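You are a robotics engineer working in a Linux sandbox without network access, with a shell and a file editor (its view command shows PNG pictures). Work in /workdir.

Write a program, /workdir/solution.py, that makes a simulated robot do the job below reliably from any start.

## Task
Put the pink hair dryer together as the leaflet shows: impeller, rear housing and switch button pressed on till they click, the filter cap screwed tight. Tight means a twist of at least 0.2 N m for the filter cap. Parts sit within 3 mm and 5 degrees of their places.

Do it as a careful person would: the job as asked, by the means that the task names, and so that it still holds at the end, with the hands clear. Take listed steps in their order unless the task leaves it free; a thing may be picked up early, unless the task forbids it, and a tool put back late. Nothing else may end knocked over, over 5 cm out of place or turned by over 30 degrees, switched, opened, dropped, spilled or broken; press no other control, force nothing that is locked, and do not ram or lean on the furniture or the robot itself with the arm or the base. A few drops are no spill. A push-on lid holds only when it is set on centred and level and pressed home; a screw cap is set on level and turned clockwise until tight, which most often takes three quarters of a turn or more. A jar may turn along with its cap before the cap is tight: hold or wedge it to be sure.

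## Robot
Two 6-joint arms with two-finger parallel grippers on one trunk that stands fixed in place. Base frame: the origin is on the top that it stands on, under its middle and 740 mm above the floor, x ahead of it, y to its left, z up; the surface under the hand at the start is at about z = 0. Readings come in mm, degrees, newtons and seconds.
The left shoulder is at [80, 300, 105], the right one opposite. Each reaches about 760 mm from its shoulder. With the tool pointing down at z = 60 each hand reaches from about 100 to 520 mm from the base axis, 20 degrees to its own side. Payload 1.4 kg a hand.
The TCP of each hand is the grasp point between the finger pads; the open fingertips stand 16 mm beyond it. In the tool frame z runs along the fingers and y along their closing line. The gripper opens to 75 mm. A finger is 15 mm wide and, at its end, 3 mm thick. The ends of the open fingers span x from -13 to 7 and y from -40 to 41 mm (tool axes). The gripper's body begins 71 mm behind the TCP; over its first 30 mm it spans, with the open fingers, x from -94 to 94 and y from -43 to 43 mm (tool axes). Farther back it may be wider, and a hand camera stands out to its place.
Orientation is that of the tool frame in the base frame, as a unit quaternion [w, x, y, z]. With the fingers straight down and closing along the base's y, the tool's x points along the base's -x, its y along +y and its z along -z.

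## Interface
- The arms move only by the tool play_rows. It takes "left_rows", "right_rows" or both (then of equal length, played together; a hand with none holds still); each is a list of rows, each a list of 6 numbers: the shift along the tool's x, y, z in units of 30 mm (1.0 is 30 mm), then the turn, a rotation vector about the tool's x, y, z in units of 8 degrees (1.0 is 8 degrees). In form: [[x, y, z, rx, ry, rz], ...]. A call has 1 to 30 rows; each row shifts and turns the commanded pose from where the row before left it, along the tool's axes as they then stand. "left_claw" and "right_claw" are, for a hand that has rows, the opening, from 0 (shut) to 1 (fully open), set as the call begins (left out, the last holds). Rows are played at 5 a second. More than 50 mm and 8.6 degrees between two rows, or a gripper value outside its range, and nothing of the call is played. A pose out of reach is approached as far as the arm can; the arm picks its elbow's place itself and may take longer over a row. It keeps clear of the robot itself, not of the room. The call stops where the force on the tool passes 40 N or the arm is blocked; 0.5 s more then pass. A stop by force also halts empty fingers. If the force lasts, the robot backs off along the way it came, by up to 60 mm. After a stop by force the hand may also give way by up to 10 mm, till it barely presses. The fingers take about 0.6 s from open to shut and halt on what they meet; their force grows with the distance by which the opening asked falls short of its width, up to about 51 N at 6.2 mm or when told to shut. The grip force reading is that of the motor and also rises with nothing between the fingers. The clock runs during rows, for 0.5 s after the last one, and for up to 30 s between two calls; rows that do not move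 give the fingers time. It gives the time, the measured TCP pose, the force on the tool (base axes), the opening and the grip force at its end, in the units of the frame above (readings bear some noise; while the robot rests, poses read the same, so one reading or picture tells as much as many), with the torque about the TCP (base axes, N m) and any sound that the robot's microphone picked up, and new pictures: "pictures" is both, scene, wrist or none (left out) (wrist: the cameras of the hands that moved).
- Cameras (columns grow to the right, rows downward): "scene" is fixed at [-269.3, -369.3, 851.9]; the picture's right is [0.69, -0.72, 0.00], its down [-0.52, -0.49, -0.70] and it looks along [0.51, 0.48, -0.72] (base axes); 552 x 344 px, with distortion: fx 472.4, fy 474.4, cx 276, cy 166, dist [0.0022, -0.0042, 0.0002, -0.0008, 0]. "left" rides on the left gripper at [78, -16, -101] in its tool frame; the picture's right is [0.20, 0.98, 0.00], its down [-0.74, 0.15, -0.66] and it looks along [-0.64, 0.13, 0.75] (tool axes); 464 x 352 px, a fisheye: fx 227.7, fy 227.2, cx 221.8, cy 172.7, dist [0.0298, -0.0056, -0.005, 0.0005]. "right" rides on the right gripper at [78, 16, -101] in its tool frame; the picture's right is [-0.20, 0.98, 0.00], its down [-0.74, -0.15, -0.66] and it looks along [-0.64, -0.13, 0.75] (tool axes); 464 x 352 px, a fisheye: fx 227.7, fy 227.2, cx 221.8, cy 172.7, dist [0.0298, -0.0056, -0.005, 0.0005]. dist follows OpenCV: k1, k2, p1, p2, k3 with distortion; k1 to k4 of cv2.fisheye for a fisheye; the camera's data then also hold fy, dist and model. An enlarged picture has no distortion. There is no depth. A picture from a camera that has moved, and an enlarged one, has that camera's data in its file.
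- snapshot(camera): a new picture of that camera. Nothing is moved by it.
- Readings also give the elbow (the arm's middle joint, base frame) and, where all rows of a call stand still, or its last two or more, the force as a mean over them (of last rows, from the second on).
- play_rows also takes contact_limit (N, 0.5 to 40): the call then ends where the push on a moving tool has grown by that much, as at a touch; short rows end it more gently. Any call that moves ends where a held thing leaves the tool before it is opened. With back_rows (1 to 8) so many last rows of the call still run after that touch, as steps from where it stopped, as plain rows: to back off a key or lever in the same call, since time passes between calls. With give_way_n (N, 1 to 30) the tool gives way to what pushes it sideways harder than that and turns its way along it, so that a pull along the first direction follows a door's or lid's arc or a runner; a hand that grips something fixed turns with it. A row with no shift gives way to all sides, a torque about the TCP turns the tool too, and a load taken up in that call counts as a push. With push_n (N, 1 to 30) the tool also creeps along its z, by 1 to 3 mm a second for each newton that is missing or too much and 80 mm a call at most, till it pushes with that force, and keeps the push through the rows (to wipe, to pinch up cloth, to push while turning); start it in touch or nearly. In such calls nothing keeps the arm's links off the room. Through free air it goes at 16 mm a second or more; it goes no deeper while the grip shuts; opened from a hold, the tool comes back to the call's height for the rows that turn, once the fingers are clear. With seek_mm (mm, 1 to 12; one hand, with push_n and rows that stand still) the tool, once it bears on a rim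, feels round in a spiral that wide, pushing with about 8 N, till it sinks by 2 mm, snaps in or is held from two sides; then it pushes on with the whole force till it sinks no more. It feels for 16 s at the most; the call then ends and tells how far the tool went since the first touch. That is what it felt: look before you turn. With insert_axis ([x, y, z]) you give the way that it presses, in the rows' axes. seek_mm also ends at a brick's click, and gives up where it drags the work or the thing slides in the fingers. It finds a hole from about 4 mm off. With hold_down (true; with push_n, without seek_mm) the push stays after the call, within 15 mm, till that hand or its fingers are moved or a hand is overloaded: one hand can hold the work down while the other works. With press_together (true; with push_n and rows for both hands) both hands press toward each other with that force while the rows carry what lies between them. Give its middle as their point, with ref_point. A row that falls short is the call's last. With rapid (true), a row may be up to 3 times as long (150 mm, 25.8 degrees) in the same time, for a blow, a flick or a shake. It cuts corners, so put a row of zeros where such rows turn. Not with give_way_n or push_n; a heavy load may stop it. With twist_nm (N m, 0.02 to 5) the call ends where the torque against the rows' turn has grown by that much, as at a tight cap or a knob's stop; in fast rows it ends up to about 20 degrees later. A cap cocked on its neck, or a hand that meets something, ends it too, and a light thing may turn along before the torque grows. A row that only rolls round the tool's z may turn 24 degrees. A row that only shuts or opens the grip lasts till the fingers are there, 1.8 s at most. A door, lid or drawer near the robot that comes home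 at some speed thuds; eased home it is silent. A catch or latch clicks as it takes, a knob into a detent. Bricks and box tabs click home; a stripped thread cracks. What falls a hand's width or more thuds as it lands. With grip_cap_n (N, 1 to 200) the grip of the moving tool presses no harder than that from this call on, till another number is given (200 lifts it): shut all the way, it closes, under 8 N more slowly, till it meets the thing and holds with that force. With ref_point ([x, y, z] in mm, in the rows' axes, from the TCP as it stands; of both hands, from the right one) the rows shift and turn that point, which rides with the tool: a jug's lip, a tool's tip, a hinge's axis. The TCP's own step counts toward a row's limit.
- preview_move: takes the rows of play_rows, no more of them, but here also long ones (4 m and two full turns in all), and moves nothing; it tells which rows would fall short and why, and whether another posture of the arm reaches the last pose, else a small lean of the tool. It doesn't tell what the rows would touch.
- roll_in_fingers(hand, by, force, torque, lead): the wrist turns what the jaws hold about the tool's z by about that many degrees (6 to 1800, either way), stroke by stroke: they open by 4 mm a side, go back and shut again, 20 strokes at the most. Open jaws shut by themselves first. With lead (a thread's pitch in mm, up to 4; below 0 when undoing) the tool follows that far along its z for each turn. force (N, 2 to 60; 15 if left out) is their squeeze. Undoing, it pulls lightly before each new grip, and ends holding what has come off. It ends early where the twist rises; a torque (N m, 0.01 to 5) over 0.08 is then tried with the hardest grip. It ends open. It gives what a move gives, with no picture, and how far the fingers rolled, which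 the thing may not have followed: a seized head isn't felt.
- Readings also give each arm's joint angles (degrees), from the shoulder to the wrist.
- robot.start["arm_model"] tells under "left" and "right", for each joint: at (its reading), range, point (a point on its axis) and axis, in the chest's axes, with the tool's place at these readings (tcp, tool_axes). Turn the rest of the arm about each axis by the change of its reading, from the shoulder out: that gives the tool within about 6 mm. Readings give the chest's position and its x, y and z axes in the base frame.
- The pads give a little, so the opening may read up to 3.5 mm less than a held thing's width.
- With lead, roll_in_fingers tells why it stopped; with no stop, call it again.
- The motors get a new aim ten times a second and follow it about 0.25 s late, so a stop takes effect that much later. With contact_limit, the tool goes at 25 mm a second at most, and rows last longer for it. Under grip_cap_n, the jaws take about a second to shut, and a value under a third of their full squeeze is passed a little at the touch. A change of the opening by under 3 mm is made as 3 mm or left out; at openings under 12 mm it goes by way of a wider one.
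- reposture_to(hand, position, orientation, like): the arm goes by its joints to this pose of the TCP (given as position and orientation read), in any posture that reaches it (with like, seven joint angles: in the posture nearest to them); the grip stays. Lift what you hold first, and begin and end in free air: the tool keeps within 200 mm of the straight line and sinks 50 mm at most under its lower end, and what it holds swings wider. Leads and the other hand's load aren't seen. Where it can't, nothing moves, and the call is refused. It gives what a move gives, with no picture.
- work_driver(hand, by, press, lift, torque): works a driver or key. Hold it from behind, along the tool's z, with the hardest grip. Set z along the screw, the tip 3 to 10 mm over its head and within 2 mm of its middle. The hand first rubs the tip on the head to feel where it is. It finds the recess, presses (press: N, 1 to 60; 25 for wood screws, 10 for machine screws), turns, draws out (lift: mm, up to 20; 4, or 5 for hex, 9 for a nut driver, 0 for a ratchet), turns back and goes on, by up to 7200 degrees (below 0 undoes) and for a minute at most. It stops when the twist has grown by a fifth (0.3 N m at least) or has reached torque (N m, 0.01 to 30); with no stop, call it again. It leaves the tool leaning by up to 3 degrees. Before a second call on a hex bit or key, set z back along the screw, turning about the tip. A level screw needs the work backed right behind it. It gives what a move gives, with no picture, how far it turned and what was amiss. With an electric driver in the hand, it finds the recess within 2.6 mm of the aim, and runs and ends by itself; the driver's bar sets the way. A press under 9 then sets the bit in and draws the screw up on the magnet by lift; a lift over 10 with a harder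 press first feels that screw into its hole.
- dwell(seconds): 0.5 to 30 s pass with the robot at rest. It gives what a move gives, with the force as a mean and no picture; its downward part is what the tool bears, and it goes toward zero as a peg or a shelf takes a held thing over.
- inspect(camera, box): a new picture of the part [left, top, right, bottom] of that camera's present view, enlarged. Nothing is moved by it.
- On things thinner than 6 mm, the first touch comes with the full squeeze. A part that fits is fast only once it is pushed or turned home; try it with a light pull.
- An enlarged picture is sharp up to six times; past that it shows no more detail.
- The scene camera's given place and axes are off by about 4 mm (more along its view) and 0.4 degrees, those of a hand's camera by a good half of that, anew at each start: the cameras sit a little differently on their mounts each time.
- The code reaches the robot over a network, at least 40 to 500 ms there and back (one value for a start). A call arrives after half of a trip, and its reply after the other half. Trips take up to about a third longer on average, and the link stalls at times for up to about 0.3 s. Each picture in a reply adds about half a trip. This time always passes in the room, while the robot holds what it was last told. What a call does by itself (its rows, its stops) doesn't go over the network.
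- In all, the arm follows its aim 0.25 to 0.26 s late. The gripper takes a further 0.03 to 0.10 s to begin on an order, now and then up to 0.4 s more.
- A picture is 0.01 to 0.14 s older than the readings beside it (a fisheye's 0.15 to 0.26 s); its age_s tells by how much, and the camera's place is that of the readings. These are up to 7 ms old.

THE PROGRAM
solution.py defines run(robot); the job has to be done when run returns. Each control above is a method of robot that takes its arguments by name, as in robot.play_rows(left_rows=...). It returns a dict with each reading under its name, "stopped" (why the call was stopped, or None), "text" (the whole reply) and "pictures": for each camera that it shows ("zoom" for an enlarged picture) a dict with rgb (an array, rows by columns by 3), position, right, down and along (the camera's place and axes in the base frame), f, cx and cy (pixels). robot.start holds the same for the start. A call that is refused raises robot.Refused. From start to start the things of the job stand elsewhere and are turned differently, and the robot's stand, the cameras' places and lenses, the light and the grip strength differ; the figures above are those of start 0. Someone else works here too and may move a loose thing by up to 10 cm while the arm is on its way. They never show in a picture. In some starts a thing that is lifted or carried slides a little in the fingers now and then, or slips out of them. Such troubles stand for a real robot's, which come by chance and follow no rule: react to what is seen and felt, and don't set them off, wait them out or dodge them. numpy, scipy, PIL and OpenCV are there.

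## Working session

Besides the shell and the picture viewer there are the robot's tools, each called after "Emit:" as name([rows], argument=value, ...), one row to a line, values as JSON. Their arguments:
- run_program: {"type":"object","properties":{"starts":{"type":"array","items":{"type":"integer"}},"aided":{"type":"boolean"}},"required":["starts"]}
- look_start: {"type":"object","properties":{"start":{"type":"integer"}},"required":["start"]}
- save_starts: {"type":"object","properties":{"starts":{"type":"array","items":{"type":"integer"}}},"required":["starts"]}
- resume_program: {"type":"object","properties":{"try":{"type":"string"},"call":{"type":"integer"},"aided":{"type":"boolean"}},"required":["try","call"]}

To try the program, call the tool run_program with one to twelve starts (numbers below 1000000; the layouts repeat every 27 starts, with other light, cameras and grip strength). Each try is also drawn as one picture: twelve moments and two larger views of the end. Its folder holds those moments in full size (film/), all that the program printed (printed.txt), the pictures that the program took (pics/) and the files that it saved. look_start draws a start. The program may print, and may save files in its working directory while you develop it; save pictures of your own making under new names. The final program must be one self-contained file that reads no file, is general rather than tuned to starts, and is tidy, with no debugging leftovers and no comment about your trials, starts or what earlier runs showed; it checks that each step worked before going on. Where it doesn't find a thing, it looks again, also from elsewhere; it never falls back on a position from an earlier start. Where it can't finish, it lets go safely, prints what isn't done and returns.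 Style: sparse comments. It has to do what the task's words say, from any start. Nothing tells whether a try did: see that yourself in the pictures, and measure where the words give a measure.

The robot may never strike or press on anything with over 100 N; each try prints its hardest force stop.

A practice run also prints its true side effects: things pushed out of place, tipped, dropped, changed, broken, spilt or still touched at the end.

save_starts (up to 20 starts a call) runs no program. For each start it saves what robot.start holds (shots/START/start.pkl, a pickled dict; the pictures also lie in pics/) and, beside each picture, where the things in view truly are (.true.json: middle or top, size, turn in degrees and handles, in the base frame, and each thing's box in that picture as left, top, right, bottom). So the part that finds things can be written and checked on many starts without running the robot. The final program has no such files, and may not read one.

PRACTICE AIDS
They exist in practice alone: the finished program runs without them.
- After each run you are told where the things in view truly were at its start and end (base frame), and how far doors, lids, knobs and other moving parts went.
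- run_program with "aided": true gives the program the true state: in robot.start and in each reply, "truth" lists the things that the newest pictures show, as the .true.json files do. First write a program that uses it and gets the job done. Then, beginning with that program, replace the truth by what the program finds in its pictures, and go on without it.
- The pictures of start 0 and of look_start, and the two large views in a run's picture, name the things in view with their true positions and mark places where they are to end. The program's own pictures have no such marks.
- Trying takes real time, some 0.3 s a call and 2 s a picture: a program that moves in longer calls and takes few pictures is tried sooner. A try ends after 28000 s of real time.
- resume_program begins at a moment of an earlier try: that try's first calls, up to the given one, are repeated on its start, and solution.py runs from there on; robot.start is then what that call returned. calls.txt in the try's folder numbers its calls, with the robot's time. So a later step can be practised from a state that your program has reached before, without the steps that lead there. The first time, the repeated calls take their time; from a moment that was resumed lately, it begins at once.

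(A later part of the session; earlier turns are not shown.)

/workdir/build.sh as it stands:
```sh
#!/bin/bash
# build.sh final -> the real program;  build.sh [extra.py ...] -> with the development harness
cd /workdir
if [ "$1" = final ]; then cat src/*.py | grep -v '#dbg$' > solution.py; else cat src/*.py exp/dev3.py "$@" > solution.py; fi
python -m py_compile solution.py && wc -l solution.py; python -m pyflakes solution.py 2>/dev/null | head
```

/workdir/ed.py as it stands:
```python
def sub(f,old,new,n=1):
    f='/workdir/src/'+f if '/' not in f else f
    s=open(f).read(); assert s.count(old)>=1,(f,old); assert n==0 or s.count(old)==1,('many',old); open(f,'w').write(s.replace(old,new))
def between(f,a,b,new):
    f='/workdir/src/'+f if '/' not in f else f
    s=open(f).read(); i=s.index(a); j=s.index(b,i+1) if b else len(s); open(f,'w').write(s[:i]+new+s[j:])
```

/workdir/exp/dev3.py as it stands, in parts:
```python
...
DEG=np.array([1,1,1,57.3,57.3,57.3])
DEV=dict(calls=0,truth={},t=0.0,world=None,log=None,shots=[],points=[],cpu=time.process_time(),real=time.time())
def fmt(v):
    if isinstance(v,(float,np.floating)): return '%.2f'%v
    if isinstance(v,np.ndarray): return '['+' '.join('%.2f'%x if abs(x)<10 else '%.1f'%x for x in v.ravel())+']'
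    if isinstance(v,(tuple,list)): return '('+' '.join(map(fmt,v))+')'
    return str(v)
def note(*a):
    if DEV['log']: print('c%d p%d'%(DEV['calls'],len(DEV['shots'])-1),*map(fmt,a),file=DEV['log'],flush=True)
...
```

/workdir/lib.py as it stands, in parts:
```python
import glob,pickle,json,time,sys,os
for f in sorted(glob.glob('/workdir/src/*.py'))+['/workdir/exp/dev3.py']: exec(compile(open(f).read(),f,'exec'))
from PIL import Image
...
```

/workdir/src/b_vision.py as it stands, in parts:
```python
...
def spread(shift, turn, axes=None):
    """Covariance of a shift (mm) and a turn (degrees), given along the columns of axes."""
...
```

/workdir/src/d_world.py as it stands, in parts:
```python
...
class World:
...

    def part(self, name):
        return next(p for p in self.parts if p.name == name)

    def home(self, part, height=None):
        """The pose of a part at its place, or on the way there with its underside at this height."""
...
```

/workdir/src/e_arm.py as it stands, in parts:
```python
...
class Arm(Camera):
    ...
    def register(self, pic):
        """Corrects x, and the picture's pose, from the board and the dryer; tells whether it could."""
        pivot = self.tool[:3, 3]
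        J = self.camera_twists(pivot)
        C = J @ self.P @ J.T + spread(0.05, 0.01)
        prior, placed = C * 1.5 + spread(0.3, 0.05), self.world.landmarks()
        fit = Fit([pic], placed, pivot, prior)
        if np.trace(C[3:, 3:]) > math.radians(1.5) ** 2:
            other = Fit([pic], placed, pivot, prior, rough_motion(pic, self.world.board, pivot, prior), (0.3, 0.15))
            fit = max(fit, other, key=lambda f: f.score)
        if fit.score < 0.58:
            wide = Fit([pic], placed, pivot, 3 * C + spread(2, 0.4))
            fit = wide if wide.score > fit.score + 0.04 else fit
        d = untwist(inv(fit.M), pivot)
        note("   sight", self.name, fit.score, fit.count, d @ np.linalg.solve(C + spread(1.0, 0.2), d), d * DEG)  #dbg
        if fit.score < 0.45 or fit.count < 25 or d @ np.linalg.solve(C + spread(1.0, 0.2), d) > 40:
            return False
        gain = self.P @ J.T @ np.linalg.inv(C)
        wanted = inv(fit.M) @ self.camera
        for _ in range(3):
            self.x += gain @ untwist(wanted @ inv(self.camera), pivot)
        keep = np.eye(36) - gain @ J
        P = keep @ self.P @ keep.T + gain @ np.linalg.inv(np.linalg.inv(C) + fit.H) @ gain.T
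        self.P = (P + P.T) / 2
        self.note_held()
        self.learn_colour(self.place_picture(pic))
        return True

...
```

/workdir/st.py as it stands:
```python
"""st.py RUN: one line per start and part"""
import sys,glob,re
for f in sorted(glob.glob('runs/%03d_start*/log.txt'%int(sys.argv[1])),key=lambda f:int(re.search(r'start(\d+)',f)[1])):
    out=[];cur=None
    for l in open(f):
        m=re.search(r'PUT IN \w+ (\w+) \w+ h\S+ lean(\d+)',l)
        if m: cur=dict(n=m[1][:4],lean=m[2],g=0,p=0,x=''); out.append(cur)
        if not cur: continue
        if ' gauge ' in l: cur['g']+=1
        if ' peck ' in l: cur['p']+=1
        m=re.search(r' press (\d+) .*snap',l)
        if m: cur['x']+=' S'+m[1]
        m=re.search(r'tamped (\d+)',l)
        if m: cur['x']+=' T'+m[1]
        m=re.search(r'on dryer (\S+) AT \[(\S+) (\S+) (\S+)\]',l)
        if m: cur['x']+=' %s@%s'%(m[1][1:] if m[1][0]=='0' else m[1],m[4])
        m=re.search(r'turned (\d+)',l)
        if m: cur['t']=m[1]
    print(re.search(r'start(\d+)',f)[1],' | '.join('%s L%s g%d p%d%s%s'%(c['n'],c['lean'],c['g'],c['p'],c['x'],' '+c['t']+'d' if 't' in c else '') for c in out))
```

```bash
cd /workdir && cat > e1.py <<'EOF'
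from ed import *
sub('e_arm.py','''        note("   sight", self.name, fit.score, fit.count, d @ np.linalg.solve(C + spread(1.0, 0.2), d), d * DEG)  #dbg
        if fit.score < 0.45 or fit.count < 25 or d @ np.linalg.solve(C + spread(1.0, 0.2), d) > 40:
''','''        surprise = d @ np.linalg.solve(C + spread(1.0, 0.2), d)
        note("   sight", self.name, fit.score, fit.count, surprise, d * DEG)  #dbg
        if fit.score < 0.45 or fit.count < 25 or surprise > (40 if fit.score < 0.56 else 80):
''')
sub('d_world.py','''    def part(self, name):
        return next(p for p in self.parts if p.name == name)

''','')
sub('/workdir/exp/dev3.py','''def fmt(v):''','''World.part=lambda s,name:next(p for p in s.parts if p.name==name)
def fmt(v):''')
EOF
python e1.py; python st.py 25 | cut -c1-230; python t48.py 2>/dev/null | head -0; sed -i 's/02\[124\]/025/' t48.py; python t48.py; grep -h "turned" runs/025_start{61,78,54}/log.txt | cut -c1-150 | awk 'NR%12==0||NR%12==11||NR%12==1'
```

```text
54 line L25 g3 p1 1.10@12.1 | core L24 g4 p1 1.16@12.6 | moto L24 g3 p1 .84@73.5 | impe L27 g3 p1 S25 .82@108.8 | hous L31 g4 p1 S25 .65@72.3 | filt L26 g3 p1 .80@137.5 | cap L30 g3 p1 .86@141.6 342d | butt L25 g5 p1 S20 .83@59.4
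56 line L25 g5 p1 1.26@12.0 | core L24 g6 p1 1.31@10.9 | moto L24 g5 p1 1.00@73.6 | impe L25 g3 p1 S20 .87@109.4 | hous L30 g7 p1 S25 .83@72.4
61 line L25 g5 p1 1.21@11.8 | core L24 g6 p1 1.32@12.4 | moto L24 g4 p1 .95@73.5 | impe L26 g3 p1 S20 .86@108.9 | hous L31 g4 p1 S15 .64@71.8 | filt L27 g4 p1 .83@137.8 | cap L25 g3 p1 .93@141.6 342d | butt L40 g3 p1 S25 .98@55.9
62 line L25 g4 p1 1.17@11.9 | core L24 g4 p1 1.37@12.6 | moto L24 g5 p1 .95@73.4 | impe L21 g4 p1 S20 .90@108.7 | hous L31 g4 p1 S20 .77@71.7 | filt L27 g5 p1 .78@137.7 | cap L25 g3 p1 .88@141.6 342d | butt L40 g4 p1 S15 .84@59.5
66 line L24 g3 p1 1.17@12.0 | core L24 g4 p1 1.33@12.5 | moto L24 g3 p1 .90@73.5 | impe L25 g4 p1 S25 .80@108.6 | hous L25 g6 p1 S15 .66@71.9 | filt L27 g5 p1 .77@144.6 T8 .78@137.9 | cap L25 g3 p1 .90@141.7 336d | butt L25 g4 p1 
68 line L25 g5 p1 1.12@12.7 | core L39 g8 p2 1.30@12.7 | moto L24 g4 p1 .99@73.5 | impe L27 g5 p1 S20 .74@107.7 | hous L30 g6 p1 S15 .82@71.5 | filt L27 g3 p1 .78@145.6 T8 .81@137.8 | cap L25 g7 p1 .86@141.8 336d | butt L30 g3 p1 
70 line L25 g3 p1 1.19@12.1 | core L24 g4 p1 1.29@11.9 | moto L24 g4 p1 .93@73.6 | impe L21 g3 p1 S20 .75@109.7 | hous L30 g4 p1 S20 .87@71.8 | filt L27 g5 p1 .80@137.5 | cap L25 g5 p1 .86@141.8 336d | butt L25 g4 p1 S10 .89@59.8
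71 line L25 g5 p1 1.22@12.4 | core L24 g4 p1 1.37@12.4 | moto L25 g0 p0 | moto L24 g5 p1 .93@73.5 | impe L27 g4 p1 S20 .83@109.1 | hous L31 g6 p1 S25 .84@71.6 | filt L27 g3 p1 .83@144.7 T8 .82@137.6 | cap L26 g3 p1 .91@141.9 336d 
72 line L30 g5 p1 1.17@12.0 | core L24 g5 p1 1.30@12.9 | moto L24 g4 p1 .96@73.5 | impe L26 g3 p1 S20 .75@108.2 | hous L30 g5 p1 S20 .74@71.7 | filt L27 g3 p1 .78@137.5 | cap L25 g3 p1 .84@141.7 330d | butt L35 g3 p1 S20 .77@59.4
73 line L25 g5 p1 1.16@12.0 | core L24 g4 p1 1.34@12.6 | moto L24 g3 p1 .90@73.4 | impe L26 g3 p1 S20 .76@108.9 | hous L30 g5 p1 S25 .72@71.8 | filt L31 g3 p1 .78@145.2 T8 .78@138.3 | cap L25 g3 p1 .86@141.8 336d | butt L25 g10 p2
76 line L25 g5 p1 1.27@11.8 | core L25 g5 p1 1.35@12.4 | moto L24 g5 p1 .90@73.5 | impe L26 g4 p1 S20 .89@109.0 | hous L30 g4 p1 S25 .61@72.0 | filt L27 g5 p1 .81@137.7 | cap L25 g3 p1 .85@141.8 336d | butt L25 g3 p1 S10 .84@58.8
78 line L25 g5 p1 1.17@12.2 | core L24 g4 p1 1.25@12.4 | moto L24 g5 p1 .92@73.4 | impe L27 g3 p1 S20 .89@109.0 | hous L31 g5 p1 S15 .80@72.2 | filt L32 g3 p1 .78@144.3 T8 .79@137.6 | cap L26 g4 p1 .89@141.7 339d | butt L25 g4 p1 
25 54 l rel  161 short 1 balls 8.7 (8.13 (-5 -40 16) (-55 36 -34)) end (12.38 (-5 40 16) (-55 -36 -34))
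25 61 r rel -155 short 0 balls 5.0 (6.54 (-5 41 16) (-45 -35 -26)) end (3.58 (7 43 1) (-51 -35 -31))
25 62 r rel -155 short 1 balls 7.3 (7.98 (-5 41 16) (-51 -35 -31)) end (4.92 (7 43 3) (-55 -36 -34))
25 66 r rel  173 short 1 balls 15.0 (16.05 (-5 -40 16) (-43 40 -23)) end (8.47 (-5 40 16) (-47 -35 -28))
25 68 l rel  160 short 1 balls 7.5 (7.01 (-5 -40 16) (-55 36 -34)) end (12.70 (-5 40 16) (-55 -36 -34))
25 70 l rel  155 short 1 balls 3.6 (3.65 (-6 -41 15) (-55 36 -34)) end (14.31 (-5 39 16) (-47 -35 -28))
25 71 r rel  162 short 1 balls 10.9 (9.81 (-5 -40 16) (-51 35 -31)) end (12.30 (-5 40 16) (-51 -35 -31))
25 72 l rel  156 short 1 balls 10.8 (12.72 (-5 -41 16) (-51 35 -31)) end (23.09 (-5 41 16) (-45 -41 -26))
25 73 r rel  163 short 2 balls 12.0 (10.60 (-5 -41 16) (-55 35 -34)) end (11.68 (-5 41 16) (-55 -35 -34))
25 76 r rel  170 short 1 balls 13.3 (14.46 (-5 -40 16) (-51 42 -31)) end (9.18 (-5 40 16) (-51 -35 -31))
25 78 r rel  165 short 1 balls 11.8 (9.48 (-5 -40 16) (-55 43 -34)) end (12.69 (-5 40 16) (-51 -35 -31))
c496 p236   turned 30.00 [0.09 0.12 0.08 0.06 0.07] [-1.95 -2.37 2.24] 58.60  (0.04 -0.01 -0.05)
c659 p253   turned 300.00 [0.09 0.09 0.09 0.11 0.08 0.09 0.11] [1.93 -0.27 0.55] 58.20  (0.00 0.11 -0.11)
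c677 p254   turned 330.00 [0.11 0.07 0.21 0.27 0.33 0.37 0.45] [2.77 -0.99 1.14] 58.20  (0.01 -0.03 -0.34)
c693 p255   turned 342.00 [0.27 0.33 0.37 0.45 0.45 0.50 0.84] [3.12 -1.68 1.74] 58.60  (0.11 -0.17 -0.60)
c551 p191   turned 270.00 [0.05 0.11 0.10 0.13 0.13 0.12 0.18] [2.08 0.24 1.90] 58.40  (-0.02 -0.03 -0.05)
c566 p192   turned 300.00 [0.12 0.18 0.09 0.10 0.10 0.17 0.15] [2.00 -0.47 1.33] 58.20  (-0.03 0.02 -0.08)
c585 p193   turned 330.00 [0.15 0.09 0.16 0.26 0.36 0.42 0.41] [2.30 -0.64 3.38] 58.50  (0.00 -0.04 -0.30)
c549 p234   turned 240.00 [0.11 0.11 0.12 0.16 0.08 0.12 0.10] [-2.74 0.04 -0.09] 58.00  (-0.03 0.03 -0.02)
c567 p235   turned 270.00 [0.12 0.10 0.12 0.11 0.16 0.09 0.09] [-2.74 -0.32 -1.28] 58.50  (-0.07 0.06 0.02)
c584 p236   turned 300.00 [0.09 0.09 0.17 0.16 0.12 0.15 0.09] [-2.97 -0.60 -0.20] 58.20  (-0.05 0.11 0.01)
```

```bash
cd /workdir && ./build.sh && cp -r src old/src_026
```

```text
2515 solution.py
```

Emit:
run_program(starts=[56,55,57,58,59,60,63,64,65,67,69,74], aided=true)

```text
start 56: the program ran to its end; ended at 806 s after 680 calls; force stops 0; side effects: none; picture: runs/026_start56/film.png
truly, at the start (base frame, mm): mica liner middle [479.0, 403.0, 44.0], turned 140.0 degrees; heater core middle [322.0, 203.0, 43.0], turned -126.0 degrees; dryer motor middle [506.0, 277.0, 37.0], turned 149.0 degrees; lint filter middle [516.0, 152.0, 22.0], turned 81.0 degrees; dryer impeller middle [262.0, 127.0, 25.0], turned 47.0 degrees; rear housing middle [337.0, -103.0, 52.0], turned -131.0 degrees; filter cap middle [203.0, -36.0, 24.0], turned 1.0 degrees; switch button middle [375.0, 285.0, 22.0], turned -117.0 degrees; dryer body middle [382.0, 127.0, 55.0], turned -132.0 degrees; dryer board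 middle [405.0, 130.0, 30.0], turned -132.0 degrees; dryer leaflet middle [603.0, -45.0, 133.0], turned -132.0 degrees
truly, at the end (base frame, mm): mica liner middle [419.0, 170.0, 56.0], turned 105.0 degrees; heater core middle [419.0, 170.0, 55.0], turned -130.0 degrees; dryer motor middle [420.0, 170.0, 109.0], turned 130.0 degrees; lint filter middle [419.0, 170.0, 159.0], turned 61.0 degrees; dryer impeller middle [421.0, 170.0, 133.0], turned 73.0 degrees; rear housing middle [420.0, 170.0, 124.0], turned -90.0 degrees; filter cap middle [420.0, 170.0, 161.0], turned 57.0 degrees; switch button middle [364.0, 106.0, 82.0], turned -159.0 degrees; dryer body middle [382.0, 127.0, 55.0], turned -131.0 degrees; dryer board middle [405.0, 130.0, 30.0], turned -132.0 degrees
The hair dryer is put together.

start 55: the program ran to its end; ended at 873 s after 684 calls; force stops 0; side effects: none; picture: runs/026_start55/film.png
truly, at the start (base frame, mm): mica liner middle [311.0, 15.0, 44.0], turned 127.0 degrees; heater core middle [205.0, -219.0, 43.0], turned 158.0 degrees; dryer motor middle [205.0, 25.0, 37.0], turned -149.0 degrees; lint filter middle [578.0, -235.0, 22.0], turned 27.0 degrees; dryer impeller middle [110.0, -127.0, 25.0], turned 19.0 degrees; rear housing middle [498.0, -172.0, 52.0], turned 154.0 degrees; filter cap middle [597.0, -342.0, 17.0], turned 52.0 degrees; switch button middle [302.0, -63.0, 22.0], turned 172.0 degrees; dryer body middle [357.0, -186.0, 55.0], turned -40.0 degrees; dryer board middle [353.0, -163.0, 30.0], turned -40.0 degrees; dryer leaflet middle [521.0, 41.0, 133.0], turned -40.0 degrees
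truly, at the end (base frame, mm): lint filter middle [311.0, -150.0, 159.0], turned 28.0 degrees; rear housing middle [311.0, -149.0, 124.0], turned 169.0 degrees; filter cap middle [311.0, -149.0, 161.0], turned 93.0 degrees; switch button middle [377.0, -203.0, 82.0], turned 173.0 degrees; dryer body middle [356.0, -186.0, 55.0], turned -39.0 degrees; dryer board middle [353.0, -163.0, 30.0], turned -40.0 degrees
The hair dryer is put together.

start 57: the program ran to its end; ended at 953 s after 723 calls; force stops 0; side effects: none; picture: runs/026_start57/film.png
truly, at the start (base frame, mm): mica liner middle [246.0, 149.0, 44.0], turned 84.0 degrees; heater core middle [179.0, 95.0, 43.0], turned 103.0 degrees; dryer motor middle [168.0, -21.0, 37.0], turned 27.0 degrees; lint filter middle [482.0, 178.0, 22.0], turned 87.0 degrees; dryer impeller middle [272.0, -81.0, 21.0], turned -23.0 degrees; rear housing middle [345.0, 199.0, 52.0], turned 71.0 degrees; filter cap middle [670.0, 113.0, 24.0], turned 30.0 degrees; switch button middle [367.0, -111.0, 8.0], turned 33.0 degrees; dryer leaflet middle [390.0, 360.0, 133.0], turned 1.0 degrees; dryer body middle [414.0, 81.0, 55.0], turned 1.0 degrees; dryer board middle [396.0, 96.0, 30.0], turned 1.0 degrees
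truly, at the end (base frame, mm): mica liner middle [357.0, 80.0, 56.0], turned 124.0 degrees; lint filter middle [357.0, 80.0, 159.0], turned 66.0 degrees; rear housing middle [357.0, 80.0, 124.0], turned 51.0 degrees; filter cap middle [357.0, 80.0, 161.0], turned 25.0 degrees; switch button middle [442.0, 82.0, 82.0], turned 61.0 degrees; dryer body middle [415.0, 81.0, 55.0], turned 1.0 degrees; dryer leaflet middle [390.0, 360.0, 133.0], turned 1.0 degrees; dryer board middle [396.0, 96.0, 30.0], turned 1.0 degrees
Trouble: the dryer motor is no longer where it was.
The hair dryer is put together.

start 58: the program ran to its end; ended at 909 s after 728 calls; force stops 0; side effects: none; picture: runs/026_start58/film.png
truly, at the start (base frame, mm): heater core middle [268.0, -159.0, 43.0], turned 164.0 degrees; dryer motor middle [278.0, -42.0, 37.0], turned 2.0 degrees; lint filter middle [650.0, -205.0, 22.0], turned 34.0 degrees; dryer impeller middle [177.0, -85.0, 25.0], turned 134.0 degrees; rear housing middle [480.0, -49.0, 52.0], turned 92.0 degrees; filter cap middle [585.0, -138.0, 24.0], turned 129.0 degrees; switch button middle [308.0, -197.0, 22.0], turned -155.0 degrees; dryer body middle [394.0, -129.0, 55.0], turned -38.0 degrees; dryer board middle [389.0, -106.0, 30.0], turned -38.0 degrees; dryer leaflet middle [542.0, 114.0, 133.0], turned -38.0 degrees
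truly, at the end (base frame, mm): lint filter middle [348.0, -94.0, 160.0], turned 52.0 degrees; rear housing middle [348.0, -94.0, 124.0], turned 81.0 degrees; filter cap middle [348.0, -94.0, 161.0], turned 179.0 degrees; switch button middle [415.0, -146.0, 82.0], turned -102.0 degrees; dryer body middle [394.0, -129.0, 55.0], turned -38.0 degrees; dryer board middle [389.0, -106.0, 30.0], turned -38.0 degrees
The hair dryer is put together.

start 59: the program ran to its end; ended at 872 s after 701 calls; force stops 0; side effects: none; picture: runs/026_start59/film.png
truly, at the start (base frame, mm): mica liner middle [633.0, 270.0, 44.0], turned 36.0 degrees; heater core middle [424.0, 268.0, 43.0], turned -65.0 degrees; dryer motor middle [518.0, 266.0, 37.0], turned -31.0 degrees; lint filter middle [414.0, 134.0, 22.0], turned 64.0 degrees; dryer impeller middle [539.0, 376.0, 20.0], turned 131.0 degrees; rear housing middle [131.0, -37.0, 47.0], turned 45.0 degrees; filter cap middle [204.0, -75.0, 24.0], turned 53.0 degrees; switch button middle [142.0, 92.0, 22.0], turned 128.0 degrees; dryer body middle [326.0, 161.0, 55.0], turned -133.0 degrees; dryer board middle [349.0, 164.0, 30.0], turned -133.0 degrees; dryer leaflet middle [549.0, -15.0, 133.0], turned -132.0 degrees
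truly, at the end (base frame, mm): mica liner middle [366.0, 203.0, 56.0], turned 19.0 degrees; heater core middle [365.0, 202.0, 55.0], turned -84.0 degrees; dryer motor middle [366.0, 203.0, 109.0], turned -34.0 degrees; lint filter middle [366.0, 203.0, 159.0], turned 61.0 degrees; dryer impeller middle [367.0, 204.0, 133.0], turned 114.0 degrees; rear housing middle [366.0, 203.0, 124.0], turned 149.0 degrees; filter cap middle [366.0, 203.0, 161.0], turned 110.0 degrees; switch button middle [308.0, 141.0, 82.0], turned 130.0 degrees; dryer body middle [326.0, 161.0, 55.0], turned -133.0 degrees; dryer board middle [349.0, 164.0, 30.0], turned -133.0 degrees
Trouble: out of the left arm's reach.
The hair dryer is put together.

start 60: the program ran to its end; ended at 879 s after 684 calls; force stops 0; side effects: none; picture: runs/026_start60/film.png
truly, at the start (base frame, mm): mica liner middle [248.0, 205.0, 44.0], turned 76.0 degrees; heater core middle [479.0, 364.0, 43.0], turned -22.0 degrees; dryer motor middle [469.0, 197.0, 37.0], turned 121.0 degrees; lint filter middle [262.0, -134.0, 22.0], turned -162.0 degrees; dryer impeller middle [682.0, 204.0, 22.0], turned -77.0 degrees; rear housing middle [344.0, -33.0, 52.0], turned -28.0 degrees; filter cap middle [127.0, -24.0, 20.0], turned 108.0 degrees; switch button middle [354.0, 295.0, 22.0], turned -172.0 degrees; dryer body middle [347.0, 133.0, 55.0], turned -139.0 degrees; dryer board middle [370.0, 133.0, 30.0], turned -139.0 degrees; dryer leaflet middle [543.0, -68.0, 133.0], turned -139.0 degrees
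truly, at the end (base frame, mm): mica liner middle [390.0, 170.0, 56.0], turned 55.0 degrees; heater core middle [390.0, 171.0, 55.0], turned -55.0 degrees; dryer motor middle [391.0, 170.0, 109.0], turned 115.0 degrees; lint filter middle [390.0, 171.0, 159.0], turned -122.0 degrees; dryer impeller middle [390.0, 171.0, 133.0], turned -138.0 degrees; rear housing middle [390.0, 170.0, 124.0], turned -5.0 degrees; filter cap middle [390.0, 170.0, 161.0], turned -138.0 degrees; switch button middle [326.0, 115.0, 82.0], turned 154.0 degrees; dryer body middle [346.0, 133.0, 55.0], turned -139.0 degrees; dryer board middle [370.0, 133.0, 30.0], turned -139.0 degrees
Trouble: the left arm stopped: stopped in row 7 (left hand): the held thing left the tool; the commanded pose is now the measured one.
The hair dryer is put together.

start 63: the program ran to its end; ended at 813 s after 577 calls; force stops 0; side effects: none; picture: runs/026_start63/film.png
truly, at the start (base frame, mm): mica liner middle [323.0, -168.0, 44.0], turned -70.0 degrees; heater core middle [150.0, -11.0, 43.0], turned 49.0 degrees; dryer motor middle [237.0, -20.0, 37.0], turned -124.0 degrees; lint filter middle [670.0, -205.0, 22.0], turned 33.0 degrees; dryer impeller middle [399.0, -223.0, 25.0], turned 54.0 degrees; rear housing middle [476.0, -40.0, 52.0], turned 77.0 degrees; filter cap middle [629.0, -127.0, 24.0], turned -28.0 degrees; switch button middle [310.0, -75.0, 22.0], turned 110.0 degrees; dryer body middle [426.0, -121.0, 55.0], turned -41.0 degrees; dryer board middle [423.0, -98.0, 30.0], turned -41.0 degrees; dryer leaflet middle [595.0, 102.0, 133.0], turned -41.0 degrees
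truly, at the end (base frame, mm): dryer motor middle [383.0, -83.0, 109.0], turned -151.0 degrees; lint filter middle [384.0, -83.0, 159.0], turned 48.0 degrees; rear housing middle [383.0, -83.0, 124.0], turned 49.0 degrees; filter cap middle [383.0, -83.0, 161.0], turned -39.0 degrees; switch button middle [447.0, -139.0, 82.0], turned 151.0 degrees; dryer body middle [427.0, -121.0, 55.0], turned -41.0 degrees; dryer board middle [423.0, -98.0, 30.0], turned -41.0 degrees
The hair dryer is put together.

start 64: the program ran to its end; ended at 836 s after 719 calls; force stops 0; side effects: none; picture: runs/026_start64/film.png
truly, at the start (base frame, mm): mica liner middle [173.0, 33.0, 44.0], turned -47.0 degrees; heater core middle [131.0, 158.0, 43.0], turned -98.0 degrees; dryer motor middle [269.0, 73.0, 37.0], turned 74.0 degrees; lint filter middle [680.0, 203.0, 17.0], turned 126.0 degrees; dryer impeller middle [286.0, 172.0, 25.0], turned 149.0 degrees; rear housing middle [485.0, 200.0, 52.0], turned -47.0 degrees; filter cap middle [571.0, 71.0, 24.0], turned -123.0 degrees; switch button middle [433.0, -32.0, 22.0], turned 3.0 degrees; dryer leaflet middle [388.0, 362.0, 133.0], turned 2.0 degrees; dryer body middle [416.0, 83.0, 55.0], turned 2.0 degrees; dryer board middle [398.0, 97.0, 30.0], turned 2.0 degrees
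truly, at the end (base frame, mm): dryer motor middle [359.0, 82.0, 109.0], turned 68.0 degrees; lint filter middle [360.0, 82.0, 160.0], turned 99.0 degrees; dryer impeller middle [360.0, 83.0, 133.0], turned 143.0 degrees; rear housing middle [359.0, 82.0, 125.0], turned -67.0 degrees; filter cap middle [359.0, 82.0, 163.0], turned -114.0 degrees; switch button middle [444.0, 84.0, 82.0], turned -47.0 degrees; dryer body middle [417.0, 83.0, 55.0], turned 2.0 degrees; dryer leaflet middle [388.0, 362.0, 133.0], turned 2.0 degrees; dryer board middle [398.0, 97.0, 30.0], turned 2.0 degrees
Trouble: the mica liner is no longer where it was.
The hair dryer is put together.

start 65: the program ran to its end; ended at 905 s after 633 calls; force stops 0; side effects: none; picture: runs/026_start65/film.png
truly, at the start (base frame, mm): mica liner middle [696.0, 226.0, 26.0], turned -99.0 degrees; heater core middle [407.0, 418.0, 43.0], turned -125.0 degrees; dryer motor middle [316.0, 258.0, 37.0], turned 21.0 degrees; lint filter middle [198.0, -100.0, 17.0], turned 101.0 degrees; dryer impeller middle [481.0, 361.0, 25.0], turned 108.0 degrees; rear housing middle [455.0, 116.0, 52.0], turned -128.0 degrees; filter cap middle [179.0, 16.0, 24.0], turned 168.0 degrees; switch button middle [433.0, 244.0, 22.0], turned 130.0 degrees; dryer body middle [329.0, 145.0, 55.0], turned -133.0 degrees; dryer board middle [352.0, 148.0, 30.0], turned -133.0 degrees; dryer leaflet middle [549.0, -34.0, 133.0], turned -132.0 degrees
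truly, at the end (base frame, mm): mica liner middle [369.0, 188.0, 56.0], turned 22.0 degrees; heater core middle [369.0, 187.0, 55.0], turned -175.0 degrees; dryer motor middle [369.0, 188.0, 109.0], turned 16.0 degrees; lint filter middle [369.0, 188.0, 159.0], turned 137.0 degrees; dryer impeller middle [371.0, 188.0, 133.0], turned 74.0 degrees; rear housing middle [369.0, 188.0, 124.0], turned -134.0 degrees; filter cap middle [369.0, 188.0, 161.0], turned -153.0 degrees; switch button middle [311.0, 126.0, 82.0], turned -155.0 degrees; dryer body middle [330.0, 146.0, 55.0], turned -133.0 degrees; dryer board middle [352.0, 148.0, 30.0], turned -133.0 degrees
The hair dryer is put together.

start 67: the program ran to its end; ended at 812 s after 653 calls; force stops 0; side effects: none; picture: runs/026_start67/film.png
truly, at the start (base frame, mm): mica liner middle [608.0, 281.0, 44.0], turned 100.0 degrees; heater core middle [496.0, 325.0, 43.0], turned -43.0 degrees; dryer motor middle [351.0, 266.0, 37.0], turned 135.0 degrees; lint filter middle [327.0, -71.0, 22.0], turned -162.0 degrees; dryer impeller middle [426.0, 366.0, 25.0], turned -110.0 degrees; rear housing middle [460.0, 12.0, 52.0], turned -131.0 degrees; filter cap middle [265.0, -129.0, 24.0], turned -153.0 degrees; switch button middle [491.0, 260.0, 22.0], turned -141.0 degrees; dryer body middle [378.0, 99.0, 55.0], turned -128.0 degrees; dryer board middle [401.0, 103.0, 30.0], turned -128.0 degrees; dryer leaflet middle [613.0, -60.0, 133.0], turned -127.0 degrees
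truly, at the end (base frame, mm): mica liner middle [413.0, 143.0, 56.0], turned 75.0 degrees; heater core middle [413.0, 143.0, 55.0], turned -67.0 degrees; dryer motor middle [413.0, 143.0, 109.0], turned 110.0 degrees; dryer impeller middle [412.0, 144.0, 133.0], turned -150.0 degrees; rear housing middle [413.0, 143.0, 124.0], turned -126.0 degrees; filter cap middle [413.0, 143.0, 161.0], turned -118.0 degrees; switch button middle [360.0, 77.0, 82.0], turned -178.0 degrees; dryer body middle [377.0, 98.0, 55.0], turned -129.0 degrees; dryer board middle [400.0, 103.0, 30.0], turned -128.0 degrees
The hair dryer is put together.

start 69: the program ran to its end; ended at 858 s after 762 calls; force stops 0; side effects: none; picture: runs/026_start69/film.png
truly, at the start (base frame, mm): mica liner middle [559.0, 118.0, 44.0], turned -173.0 degrees; heater core middle [467.0, 230.0, 43.0], turned -173.0 degrees; dryer motor middle [461.0, 378.0, 31.0], turned -54.0 degrees; lint filter middle [364.0, -45.0, 22.0], turned -46.0 degrees; dryer impeller middle [338.0, 187.0, 25.0], turned 33.0 degrees; rear housing middle [482.0, 25.0, 52.0], turned 18.0 degrees; filter cap middle [185.0, -93.0, 17.0], turned 64.0 degrees; switch button middle [271.0, 122.0, 22.0], turned 101.0 degrees; dryer body middle [394.0, 103.0, 55.0], turned -140.0 degrees; dryer board middle [417.0, 103.0, 30.0], turned -140.0 degrees; dryer leaflet middle [587.0, -100.0, 133.0], turned -140.0 degrees
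truly, at the end (base frame, mm): mica liner middle [439.0, 140.0, 56.0], turned 177.0 degrees; heater core middle [438.0, 140.0, 55.0], turned 168.0 degrees; dryer motor middle [438.0, 140.0, 109.0], turned -125.0 degrees; lint filter middle [438.0, 140.0, 159.0], turned -23.0 degrees; dryer impeller middle [438.0, 139.0, 133.0], turned 39.0 degrees; rear housing middle [438.0, 140.0, 124.0], turned 25.0 degrees; filter cap middle [438.0, 140.0, 161.0], turned 104.0 degrees; switch button middle [373.0, 86.0, 82.0], turned 114.0 degrees; dryer body middle [394.0, 103.0, 55.0], turned -140.0 degrees; dryer board middle [417.0, 103.0, 30.0], turned -140.0 degrees
Trouble: the left arm stopped: stopped in row 8 (left hand): the held thing left the tool; the commanded pose is now the measured one.
Trouble: the left arm stopped: stopped in row 6 (left hand): the held thing left the tool; the commanded pose is now the measured one.
The hair dryer is put together.

start 74: the program ran to its end; ended at 852 s after 687 calls; force stops 0; side effects: none; picture: runs/026_start74/film.png
truly, at the start (base frame, mm): mica liner middle [668.0, 320.0, 25.0], turned -61.0 degrees; heater core middle [355.0, 299.0, 43.0], turned 150.0 degrees; dryer motor middle [448.0, 407.0, 37.0], turned 143.0 degrees; lint filter middle [268.0, -111.0, 22.0], turned 136.0 degrees; dryer impeller middle [286.0, 363.0, 25.0], turned 102.0 degrees; rear housing middle [82.0, -144.0, 38.0], turned 109.0 degrees; filter cap middle [243.0, 27.0, 24.0], turned 36.0 degrees; switch button middle [112.0, 137.0, 22.0], turned -69.0 degrees; dryer body middle [309.0, 167.0, 55.0], turned -128.0 degrees; dryer board middle [332.0, 171.0, 30.0], turned -128.0 degrees; dryer leaflet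 middle [540.0, 7.0, 133.0], turned -128.0 degrees
truly, at the end (base frame, mm): mica liner middle [345.0, 211.0, 56.0], turned -42.0 degrees; heater core middle [345.0, 212.0, 55.0], turned 135.0 degrees; dryer motor middle [346.0, 211.0, 109.0], turned 113.0 degrees; lint filter middle [345.0, 211.0, 159.0], turned -180.0 degrees; dryer impeller middle [347.0, 210.0, 133.0], turned 41.0 degrees; rear housing middle [345.0, 211.0, 124.0], turned 16.0 degrees; filter cap middle [345.0, 211.0, 161.0], turned 96.0 degrees; switch button middle [292.0, 145.0, 82.0], turned -80.0 degrees; dryer body middle [309.0, 166.0, 55.0], turned -129.0 degrees; dryer board middle [332.0, 171.0, 30.0], turned -128.0 degrees
Trouble: the left arm stopped: stopped in row 6 (left hand): the held thing left the tool; the commanded pose is now the measured one.
The hair dryer is put together.
```

```bash
cd /workdir && awk '/PUT IN rear/,0' runs/026_start64/log.txt | grep -v "miss\|focus\|checkpoint\|short" | cut -c1-220 | head -120
```

```text
c299 p152 PUT IN rear housing left h73 lean36 world36 az0 open72 cost0.1
c301 p153    sight left 0.68 194.32 0.51 [0.40 -0.73 0.18 0.06 -0.06 -0.01]
c301 p153   witness 0.89 right [53.4 -40.0 88.1 84.0 91.0 0.44]
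c303 p155   gauge 0.51 292.68 [-0.65 0.75 1.59 -0.31 0.24 0.01] [3.10 -1.80 1.70] AT [-0.71 0.25 149.3] [0.76 0.20] TRUE [-3 2 149.0] t0 body t0
c306 p157   gauge 0.48 308.65 [0.58 0.17 0.05 -0.32 0.40 -0.04] [3.60 -0.20 2.50] AT [-0.56 1.96 133.8] [1.13 0.24] TRUE [-2 3 134.0] t0 body t0
c316 p159   gauge 0.56 405.25 [-1.14 -0.08 0.11 0.77 -0.79 0.06] [1.40 -0.90 -0.20] AT [1.73 0.52 86.9] [-1.54 -0.12] TRUE [-1 1 86.0] t2 body t0
c325 p161   gauge 0.56 414.40 [0.35 -0.23 -1.09 -0.14 -0.04 -0.00] [-0.90 -0.20 -1.50] AT [0.95 -0.75 84.0] [-0.56 0.67] TRUE [-2 1 84.0] t1 body t0
c330 p163   gauge 0.53 411.21 [-0.33 0.30 0.68 -0.13 -0.16 0.00] [0.50 0.60 -0.70] AT [-0.37 -0.18 86.2] [-0.67 0.51] TRUE [-3 1 86.0] t1 body t0
c331 p163   peck [-1.58 1.32 -1.22] AT [-0.91 -1.23 78.8] [0.21 -0.39] TRUE [-3 1 86.0] t1 body t0
c333 p165   gauge 0.59 424.13 [-0.19 -0.03 -0.02 -0.07 -0.20 0.02] [-1.58 1.32 -1.22] AT [-0.30 -0.14 78.1] [0.22 -0.22] TRUE [-2 0 78.0] t0 body t0
c334 p165   deep [2.78 -1.38 1.51] AT [0.37 0.39 73.4] [0.12 -0.22] TRUE [-2 0 78.0] t0 body t0
c335 p165   press 5 [3.20 -1.90 6.50]  None
c336 p165   press 10 [1.30 -0.40 10.6]  None
c337 p165   !! None snap
c337 p165   press 15 [1.70 -1.40 16.9] snap None
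c342 p167   on dryer 0.73 AT [-0.08 0.12 72.2] [1.01 -0.45] TRUE [-2 1 72.0] t0 body t0
c342 p167 FETCH lint filter False (9.44 left h17 lean75 world46 az10 open66 cost0.9 [277.5 -26.0 14.0] [0.00 0.00 1.00] left h17 lean50 world50 az-4 open66 cost1.1)
c344 p168    sight left 0.92 77.05 0.65 [0.31 0.38 0.96 -0.20 -0.13 0.20]
c347 p171    look 0.93 (0.72 0.90 0.51) [0.00 3.32 -1.89 -0.78 1.64 0.43] tilt 29/30 err [-2.48 -3.15 2.40]
c349 p172    look 0.99 (0.77 0.86 0.53) [1.32 0.12 -0.20 0.01 0.24 -0.01] tilt 31/30 err [-2.48 0.17 0.51]
c351 p173    look 0.93 (0.72 0.79 0.55) [-3.82 0.81 2.17 -0.03 -0.18 0.04] tilt 31/30 err [-1.15 0.29 0.31]
c359 p173   closed 41.70 6.60 [0.28 -0.26 -0.40] [5.60 0.67 5.76] tilt 31/30 err [-4.97 1.10 2.49] old
c361 p174    held 0.81 (0.63 0.75 0.80) [2.00 0.08 -0.34 0.18 -1.65 -0.09] tilt 31/30 err [-8.68 1.45 4.84]
c366 p177    sight left 0.65 173.09 4.78 [-1.92 3.14 -1.73 0.27 0.04 0.08]
c367 p178    held 0.75 (0.58 0.83 0.80) [0.84 -1.16 -0.29 0.06 0.07 -0.02] tilt 23/24 err [-0.30 1.08 -0.40]
c369 p178   down [-0.16 -0.08 2.06] tilt 23/24 err [3.10 -2.29 -26.9] old
c372 p179   set down 0.90 tilt 1/0 err [1.45 0.58 -0.77]
c372 p179 FETCH lint filter (0.21 left h17 lean25 world24 az-4 open66 cost0.2) False
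c374 p180    sight left 0.68 168.61 0.80 [-0.42 -0.15 -0.59 -0.17 -0.02 -0.04]
c377 p183    look 0.95 (0.74 0.99 0.92) [-1.75 -1.89 1.16 0.75 0.76 0.07] tilt 1/0 err [1.45 0.58 -0.77]
c379 p184    look 0.85 (0.66 0.98 0.89) [0.27 -0.80 0.41 1.37 1.21 0.10] tilt 0/0 err [-0.30 -1.31 0.39]
c381 p185    look 0.74 (0.58 0.96 0.88) [-0.38 0.93 -1.11 1.54 1.19 0.08] tilt 0/0 err [-0.03 -2.11 0.80]
c386 p185   closed 41.70 5.10 [-0.24 -0.08 0.64] [-1.61 0.97 0.15] tilt 0/0 err [-0.41 -1.18 -0.31] old
c388 p186    held 0.79 (0.62 0.96 0.87) [0.68 -1.03 1.37 1.10 1.02 -0.01] tilt 0/0 err [-0.22 0.03 -0.93]
c390 p188 PUT IN lint filter left h17 lean27 world27 az0 open62 cost0.1
c392 p189    sight left 0.64 184.00 0.24 [-0.25 -0.07 0.54 0.03 0.01 -0.06]
c392 p189   witness 0.93 right [53.4 -40.0 88.1 84.1 91.0 0.46]
c394 p191   gauge 0.59 209.85 [0.45 -0.39 -0.49 0.19 -0.33 -0.00] [2.40 -2.10 2.00] AT [0.23 -2.81 169.0] [-0.15 -0.14] TRUE [-1 -2 168.0] t1 body t0
c404 p193   gauge 0.53 209.40 [0.02 -0.26 -0.12 -0.00 -0.13 -0.00] [-0.20 0.20 -0.30] AT [-0.42 0.49 151.1] [-0.67 0.30] TRUE [-2 1 150.0] t2 body t0
c405 p193   peck [-0.55 0.64 1.99] AT [0.15 -0.63 146.7] [-0.20 -0.32] TRUE [-2 1 150.0] t2 body t0
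c407 p195   gauge 0.56 156.51 [-0.23 0.33 -0.58 -1.55 -2.09 -0.05] [-0.55 0.64 1.99] AT [0.50 -0.06 145.8] [-2.17 1.43] TRUE [-1 1 145.0] t1 body t0
c408 p195   deep [-2.22 2.76 -0.25] AT [0.55 -0.35 145.4] [-0.57 0.26] TRUE [-1 1 145.0] t1 body t0
c412 p197   on dryer 0.74 AT [0.52 -0.11 145.3] [-0.34 -0.65] TRUE [-1 1 145.0] t1 body t0
c416 p197   tamped 8 [1.95 -1.02 11.0] [-2.70 1.96 -8.03]
c420 p199   on dryer 0.86 AT [0.46 0.15 137.6] [-1.09 -0.42] TRUE [-1 1 137.0] t0 body t0
c420 p199 FETCH filter cap (2.12 left h14 lean30 world30 az-21 open75 cost2.6) False
c422 p200    sight left 0.78 171.09 0.92 [0.91 -0.06 0.56 -0.16 -0.13 0.26]
c425 p203    look 1.00 (0.82 0.75 0.74) [1.33 -0.39 -0.51 0.56 -0.23 0.01] tilt 1/0 err [0.50 -0.82 -0.75]
c427 p204    look 0.86 (0.70 0.71 0.86) [-0.99 -0.52 1.53 0.18 -0.09 0.02] tilt 0/0 err [1.83 -1.21 -1.26]
c429 p205    look 0.85 (0.70 0.60 0.84) [-0.85 -0.04 0.86 0.17 -0.11 0.03] tilt 0/0 err [0.84 -1.73 0.26]
c436 p205   closed 58.20 41.10 [0.21 -0.02 -0.29] [-1.83 2.14 -0.12] tilt 0/0 err [-0.02 -1.77 1.12] old
c438 p206    held 0.80 (0.65 0.72 0.79) [-0.18 0.50 -1.09 0.03 0.05 -0.02] tilt 0/1 err [-2.85 -0.95 4.20]
c440 p208 PUT IN filter cap left h14 lean31 world31 az0 open75 cost0.1
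c442 p209    sight left 0.63 192.73 0.28 [-0.29 -0.33 0.52 0.02 -0.02 -0.06]
c442 p209   witness 0.94 right [53.4 -40.0 88.1 84.1 91.0 0.46]
c444 p211   gauge 0.63 352.77 [-0.58 0.31 0.31 0.13 0.11 0.01] [2.90 -1.30 3.00] AT [-1.92 1.41 175.2] [0.14 0.26] TRUE [-4 2 174.0] t0 body t0
c454 p213   gauge 0.61 353.05 [0.19 -0.18 -0.18 0.11 -0.18 0.02] [0.00 -0.20 -0.40] AT [-2.09 2.62 150.3] [0.15 0.24] TRUE [-4 3 149.0] t0 body t0
c463 p215   gauge 0.67 350.43 [0.37 -0.19 -0.18 -0.07 -0.09 -0.01] [-0.10 -0.80 -0.70] AT [-0.01 1.17 151.0] [-0.42 0.69] TRUE [-2 2 150.0] t0 body t0
c472 p217   gauge 0.67 351.30 [0.02 -0.01 -0.03 0.00 -0.02 0.00] [-0.10 0.10 0.30] AT [-0.00 1.14 151.0] [-0.47 0.66] TRUE [-2 2 150.0] t0 body t0
c473 p217   peck [-0.41 0.34 0.92] AT [2.07 0.40 143.3] [0.35 -0.12] TRUE [-2 2 150.0] t0 body t0
c475 p219   gauge 0.73 348.28 [-0.05 0.03 0.05 -0.21 -0.17 0.00] [-0.41 0.34 0.92] AT [0.49 -0.08 142.1] [0.01 0.29] TRUE [0 0 142.0] t0 body t0
c476 p219   deep [0.13 -0.34 1.77] AT [0.72 -1.03 141.5] [-0.28 0.21] TRUE [0 0 142.0] t0 body t0
c481 p219   turned 30.00 [0.10 0.12 0.09 0.09 0.08] [-3.71 0.15 1.68] 58.20  (0.03 -0.04 0.03)
c486 p221   on dryer 0.78 AT [0.49 -0.18 141.9] [-0.55 0.20] TRUE [0 1 141.0] t0 body t0
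c486 p221 TIGHTEN right h88 lean75 world75 az56 open75 cost2.0 left h17 lean40 world40 az-20 open75 cost1.9
c488 p222    sight left 0.70 216.36 0.88 [-0.34 -0.22 0.94 -0.02 -0.17 0.15]
c490 p223    sight right 0.62 178.63 3.73 [0.37 -3.32 -0.43 -0.12 0.10 -0.36]
c499 p226   holding 67.60 [-2.55 -1.55 1.06] AT [0.00 0.00 141.9] [0.00 0.00]
c506 p227   grip 58.40 [0.87 -1.02 0.62] AT [0.00 0.00 141.9] [0.00 0.00] cap yaw -145.0 housing -67.0
c511 p227   turned 30.00 [0.10 0.10 0.12 0.09 0.15] [-3.62 0.32 -0.08] 58.40  (0.07 -0.01 -0.10)
c521 p228   grip 58.10 [0.62 -1.08 0.24] AT [0.00 0.00 141.5] [0.00 0.00] cap yaw -175.0 housing -67.0
c526 p228   turned 60.00 [0.09 0.15 0.07 0.08 0.14 0.09 0.12] [-3.33 0.15 -0.21] 58.10  (-0.06 0.01 -0.18)
c539 p229   grip 58.40 [0.54 -0.31 0.55] AT [0.00 0.00 141.2] [0.00 0.00] cap yaw 155.0 housing -67.0
c544 p229   turned 90.00 [0.09 0.12 0.11 0.08 0.14 0.10 0.14] [-3.80 0.49 -0.04] 58.40  (-0.05 -0.09 0.00)
c551 p230   grip 58.40 [-0.09 -1.07 0.02] AT [0.00 0.00 140.9] [0.00 0.00] cap yaw 125.0 housing -67.0
c556 p230   turned 120.00 [0.10 0.14 0.12 0.11 0.09 0.09 0.08] [-3.66 0.53 0.08] 58.40  (-0.01 -0.08 -0.05)
c569 p231   grip 58.20 [1.00 0.14 1.14] AT [0.00 0.00 140.5] [0.00 0.00] cap yaw 94.0 housing -67.0
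c574 p231   turned 150.00 [0.09 0.08 0.09 0.13 0.09 0.10 0.12] [-3.72 -0.04 0.02] 58.20  (-0.06 -0.01 -0.17)
c586 p232   grip 58.40 [1.03 0.03 0.86] AT [0.00 0.00 140.2] [0.00 0.00] cap yaw 64.0 housing -67.0
c591 p232   turned 180.00 [0.10 0.12 0.13 0.13 0.09 0.11 0.12] [-3.99 0.76 0.09] 58.40  (0.01 -0.08 -0.02)
c599 p233   grip 58.80 [1.15 -1.10 0.82] AT [0.00 0.00 139.9] [0.00 0.00] cap yaw 34.0 housing -67.0
c604 p233   turned 210.00 [0.11 0.12 0.10 0.07 0.08 0.12 0.10] [-4.03 0.43 0.22] 58.80  (0.03 -0.17 -0.06)
c613 p234   grip 58.40 [0.75 0.26 0.14] AT [0.00 0.00 139.5] [0.00 0.00] cap yaw 4.0 housing -67.0
c618 p234   turned 240.00 [0.12 0.10 0.07 0.10 0.07 0.11 0.09] [-3.92 0.54 0.03] 58.40  (0.02 -0.04 -0.11)
c626 p235   grip 58.20 [0.68 0.24 1.02] AT [0.00 0.00 139.2] [0.00 0.00] cap yaw -26.0 housing -67.0
c631 p235   turned 270.00 [0.11 0.09 0.10 0.10 0.12 0.13 0.10] [-4.02 0.20 0.07] 58.20  (0.03 -0.05 -0.03)
c643 p236   grip 58.70 [0.32 -1.08 0.44] AT [0.00 0.00 138.9] [0.00 0.00] cap yaw -57.0 housing -67.0
c648 p236   turned 300.00 [0.13 0.10 0.05 0.14 0.08 0.05 0.13] [-3.74 -0.16 0.24] 58.70  (-0.05 -0.03 -0.17)
c660 p237   grip 58.50 [-0.38 0.20 -0.30] AT [0.00 0.00 138.5] [0.00 0.00] cap yaw -87.0 housing -67.0
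c667 p237   turned 330.00 [0.19 0.28 0.38 0.42 0.43 0.42 0.97] [-5.89 -1.07 0.06] 58.40  (-0.01 0.17 -0.79)
c668 p237   !! None pop
c676 p238    sight right 0.60 155.08 2.64 [-0.40 1.70 0.19 0.29 0.01 0.52]
c676 p238 FETCH switch button (3.61 left h13 lean25 world25 az12 open42 cost0.3) False
c678 p239    sight left 0.64 196.31 1.14 [0.11 0.59 -0.57 0.02 -0.19 0.23]
c679 p240    look 1.13 (0.83 0.82 0.71) [0.70 1.08 -1.52 0.00 -0.15 -0.00] tilt 0/0 err [1.53 -1.48 -0.49]
c681 p241    look 1.10 (0.81 0.95 0.68) [-0.13 -1.07 0.30 0.14 -0.08 -0.01] tilt 0/0 err [2.23 -0.40 -2.01]
c683 p242    look 1.09 (0.81 0.89 0.67) [-0.11 -0.43 -0.11 0.06 -0.10 -0.00] tilt 0/0 err [2.10 -1.47 -1.71]
c687 p242   closed 16.70 51.30 [-0.94 0.32 0.55] [-1.97 -0.36 -0.28] tilt 0/0 err [2.00 -1.90 -1.81] old
c689 p243    held 1.19 (0.88 0.90 0.64) [-0.04 0.22 0.75 0.45 0.07 -0.03] tilt 1/1 err [1.10 -0.77 -2.12]
c689 p243 PUT IN switch button left h13 lean26 world26 az-51 open38 cost3.5
c691 p244    sight left 0.67 270.85 4.19 [-0.52 0.43 0.37 -0.46 -0.16 -0.47]
c691 p244   witness 1.00 right [52.3 -39.5 86.8 84.3 89.9 -0.08]
c693 p246   gauge 0.77 107.46 [-0.16 0.54 0.40 0.13 0.05 0.00] [0.70 -0.30 1.10] AT [-5.11 1.15 89.2] [0.71 -0.20] TRUE [-5 2 89.0] t1 body t0
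c703 p248   gauge 0.77 118.35 [0.07 -0.25 -0.20 -0.09 0.01 -0.00] [4.90 -1.40 1.00] AT [0.25 0.33 68.0] [-0.11 0.05] TRUE [1 0 68.0] t1 body t0
c704 p248   peck [-1.24 0.41 0.25] AT [-0.16 -0.53 64.2] [0.28 -0.27] TRUE [1 0 68.0] t1 body t0
c706 p250   gauge 0.74 117.48 [0.02 -0.02 -0.03 0.19 -0.05 -0.00] [-1.24 0.41 0.25] AT [0.25 0.49 64.1] [0.36 -0.48] TRUE [1 0 64.0] t0 body t0
c707 p250   deep [3.62 -1.23 1.66] AT [-0.76 -0.98 61.2] [0.30 -0.29] TRUE [1 0 64.0] t0 body t0
c708 p250   press 5 [0.90 -0.30 6.60]  None
c709 p250   press 10 [1.30 -0.30 11.9]  None
c710 p250   press 15 [0.80 0.00 16.2]  None
c711 p250   press 20 [1.30 -1.80 21.2]  None
c712 p250   !! None snap
c712 p250   press 25 [0.00 -0.10 23.9] snap None
c717 p252   on dryer 0.99 AT [-0.12 -0.56 60.5] [0.15 -0.31] TRUE [0 0 60.0] t0 body t0
c719 p253    sight left 0.72 196.73 1.04 [-0.90 -1.02 -0.18 -0.14 0.20 -0.21]
c719 p253 END t=835 cpu=71 real=2545
```

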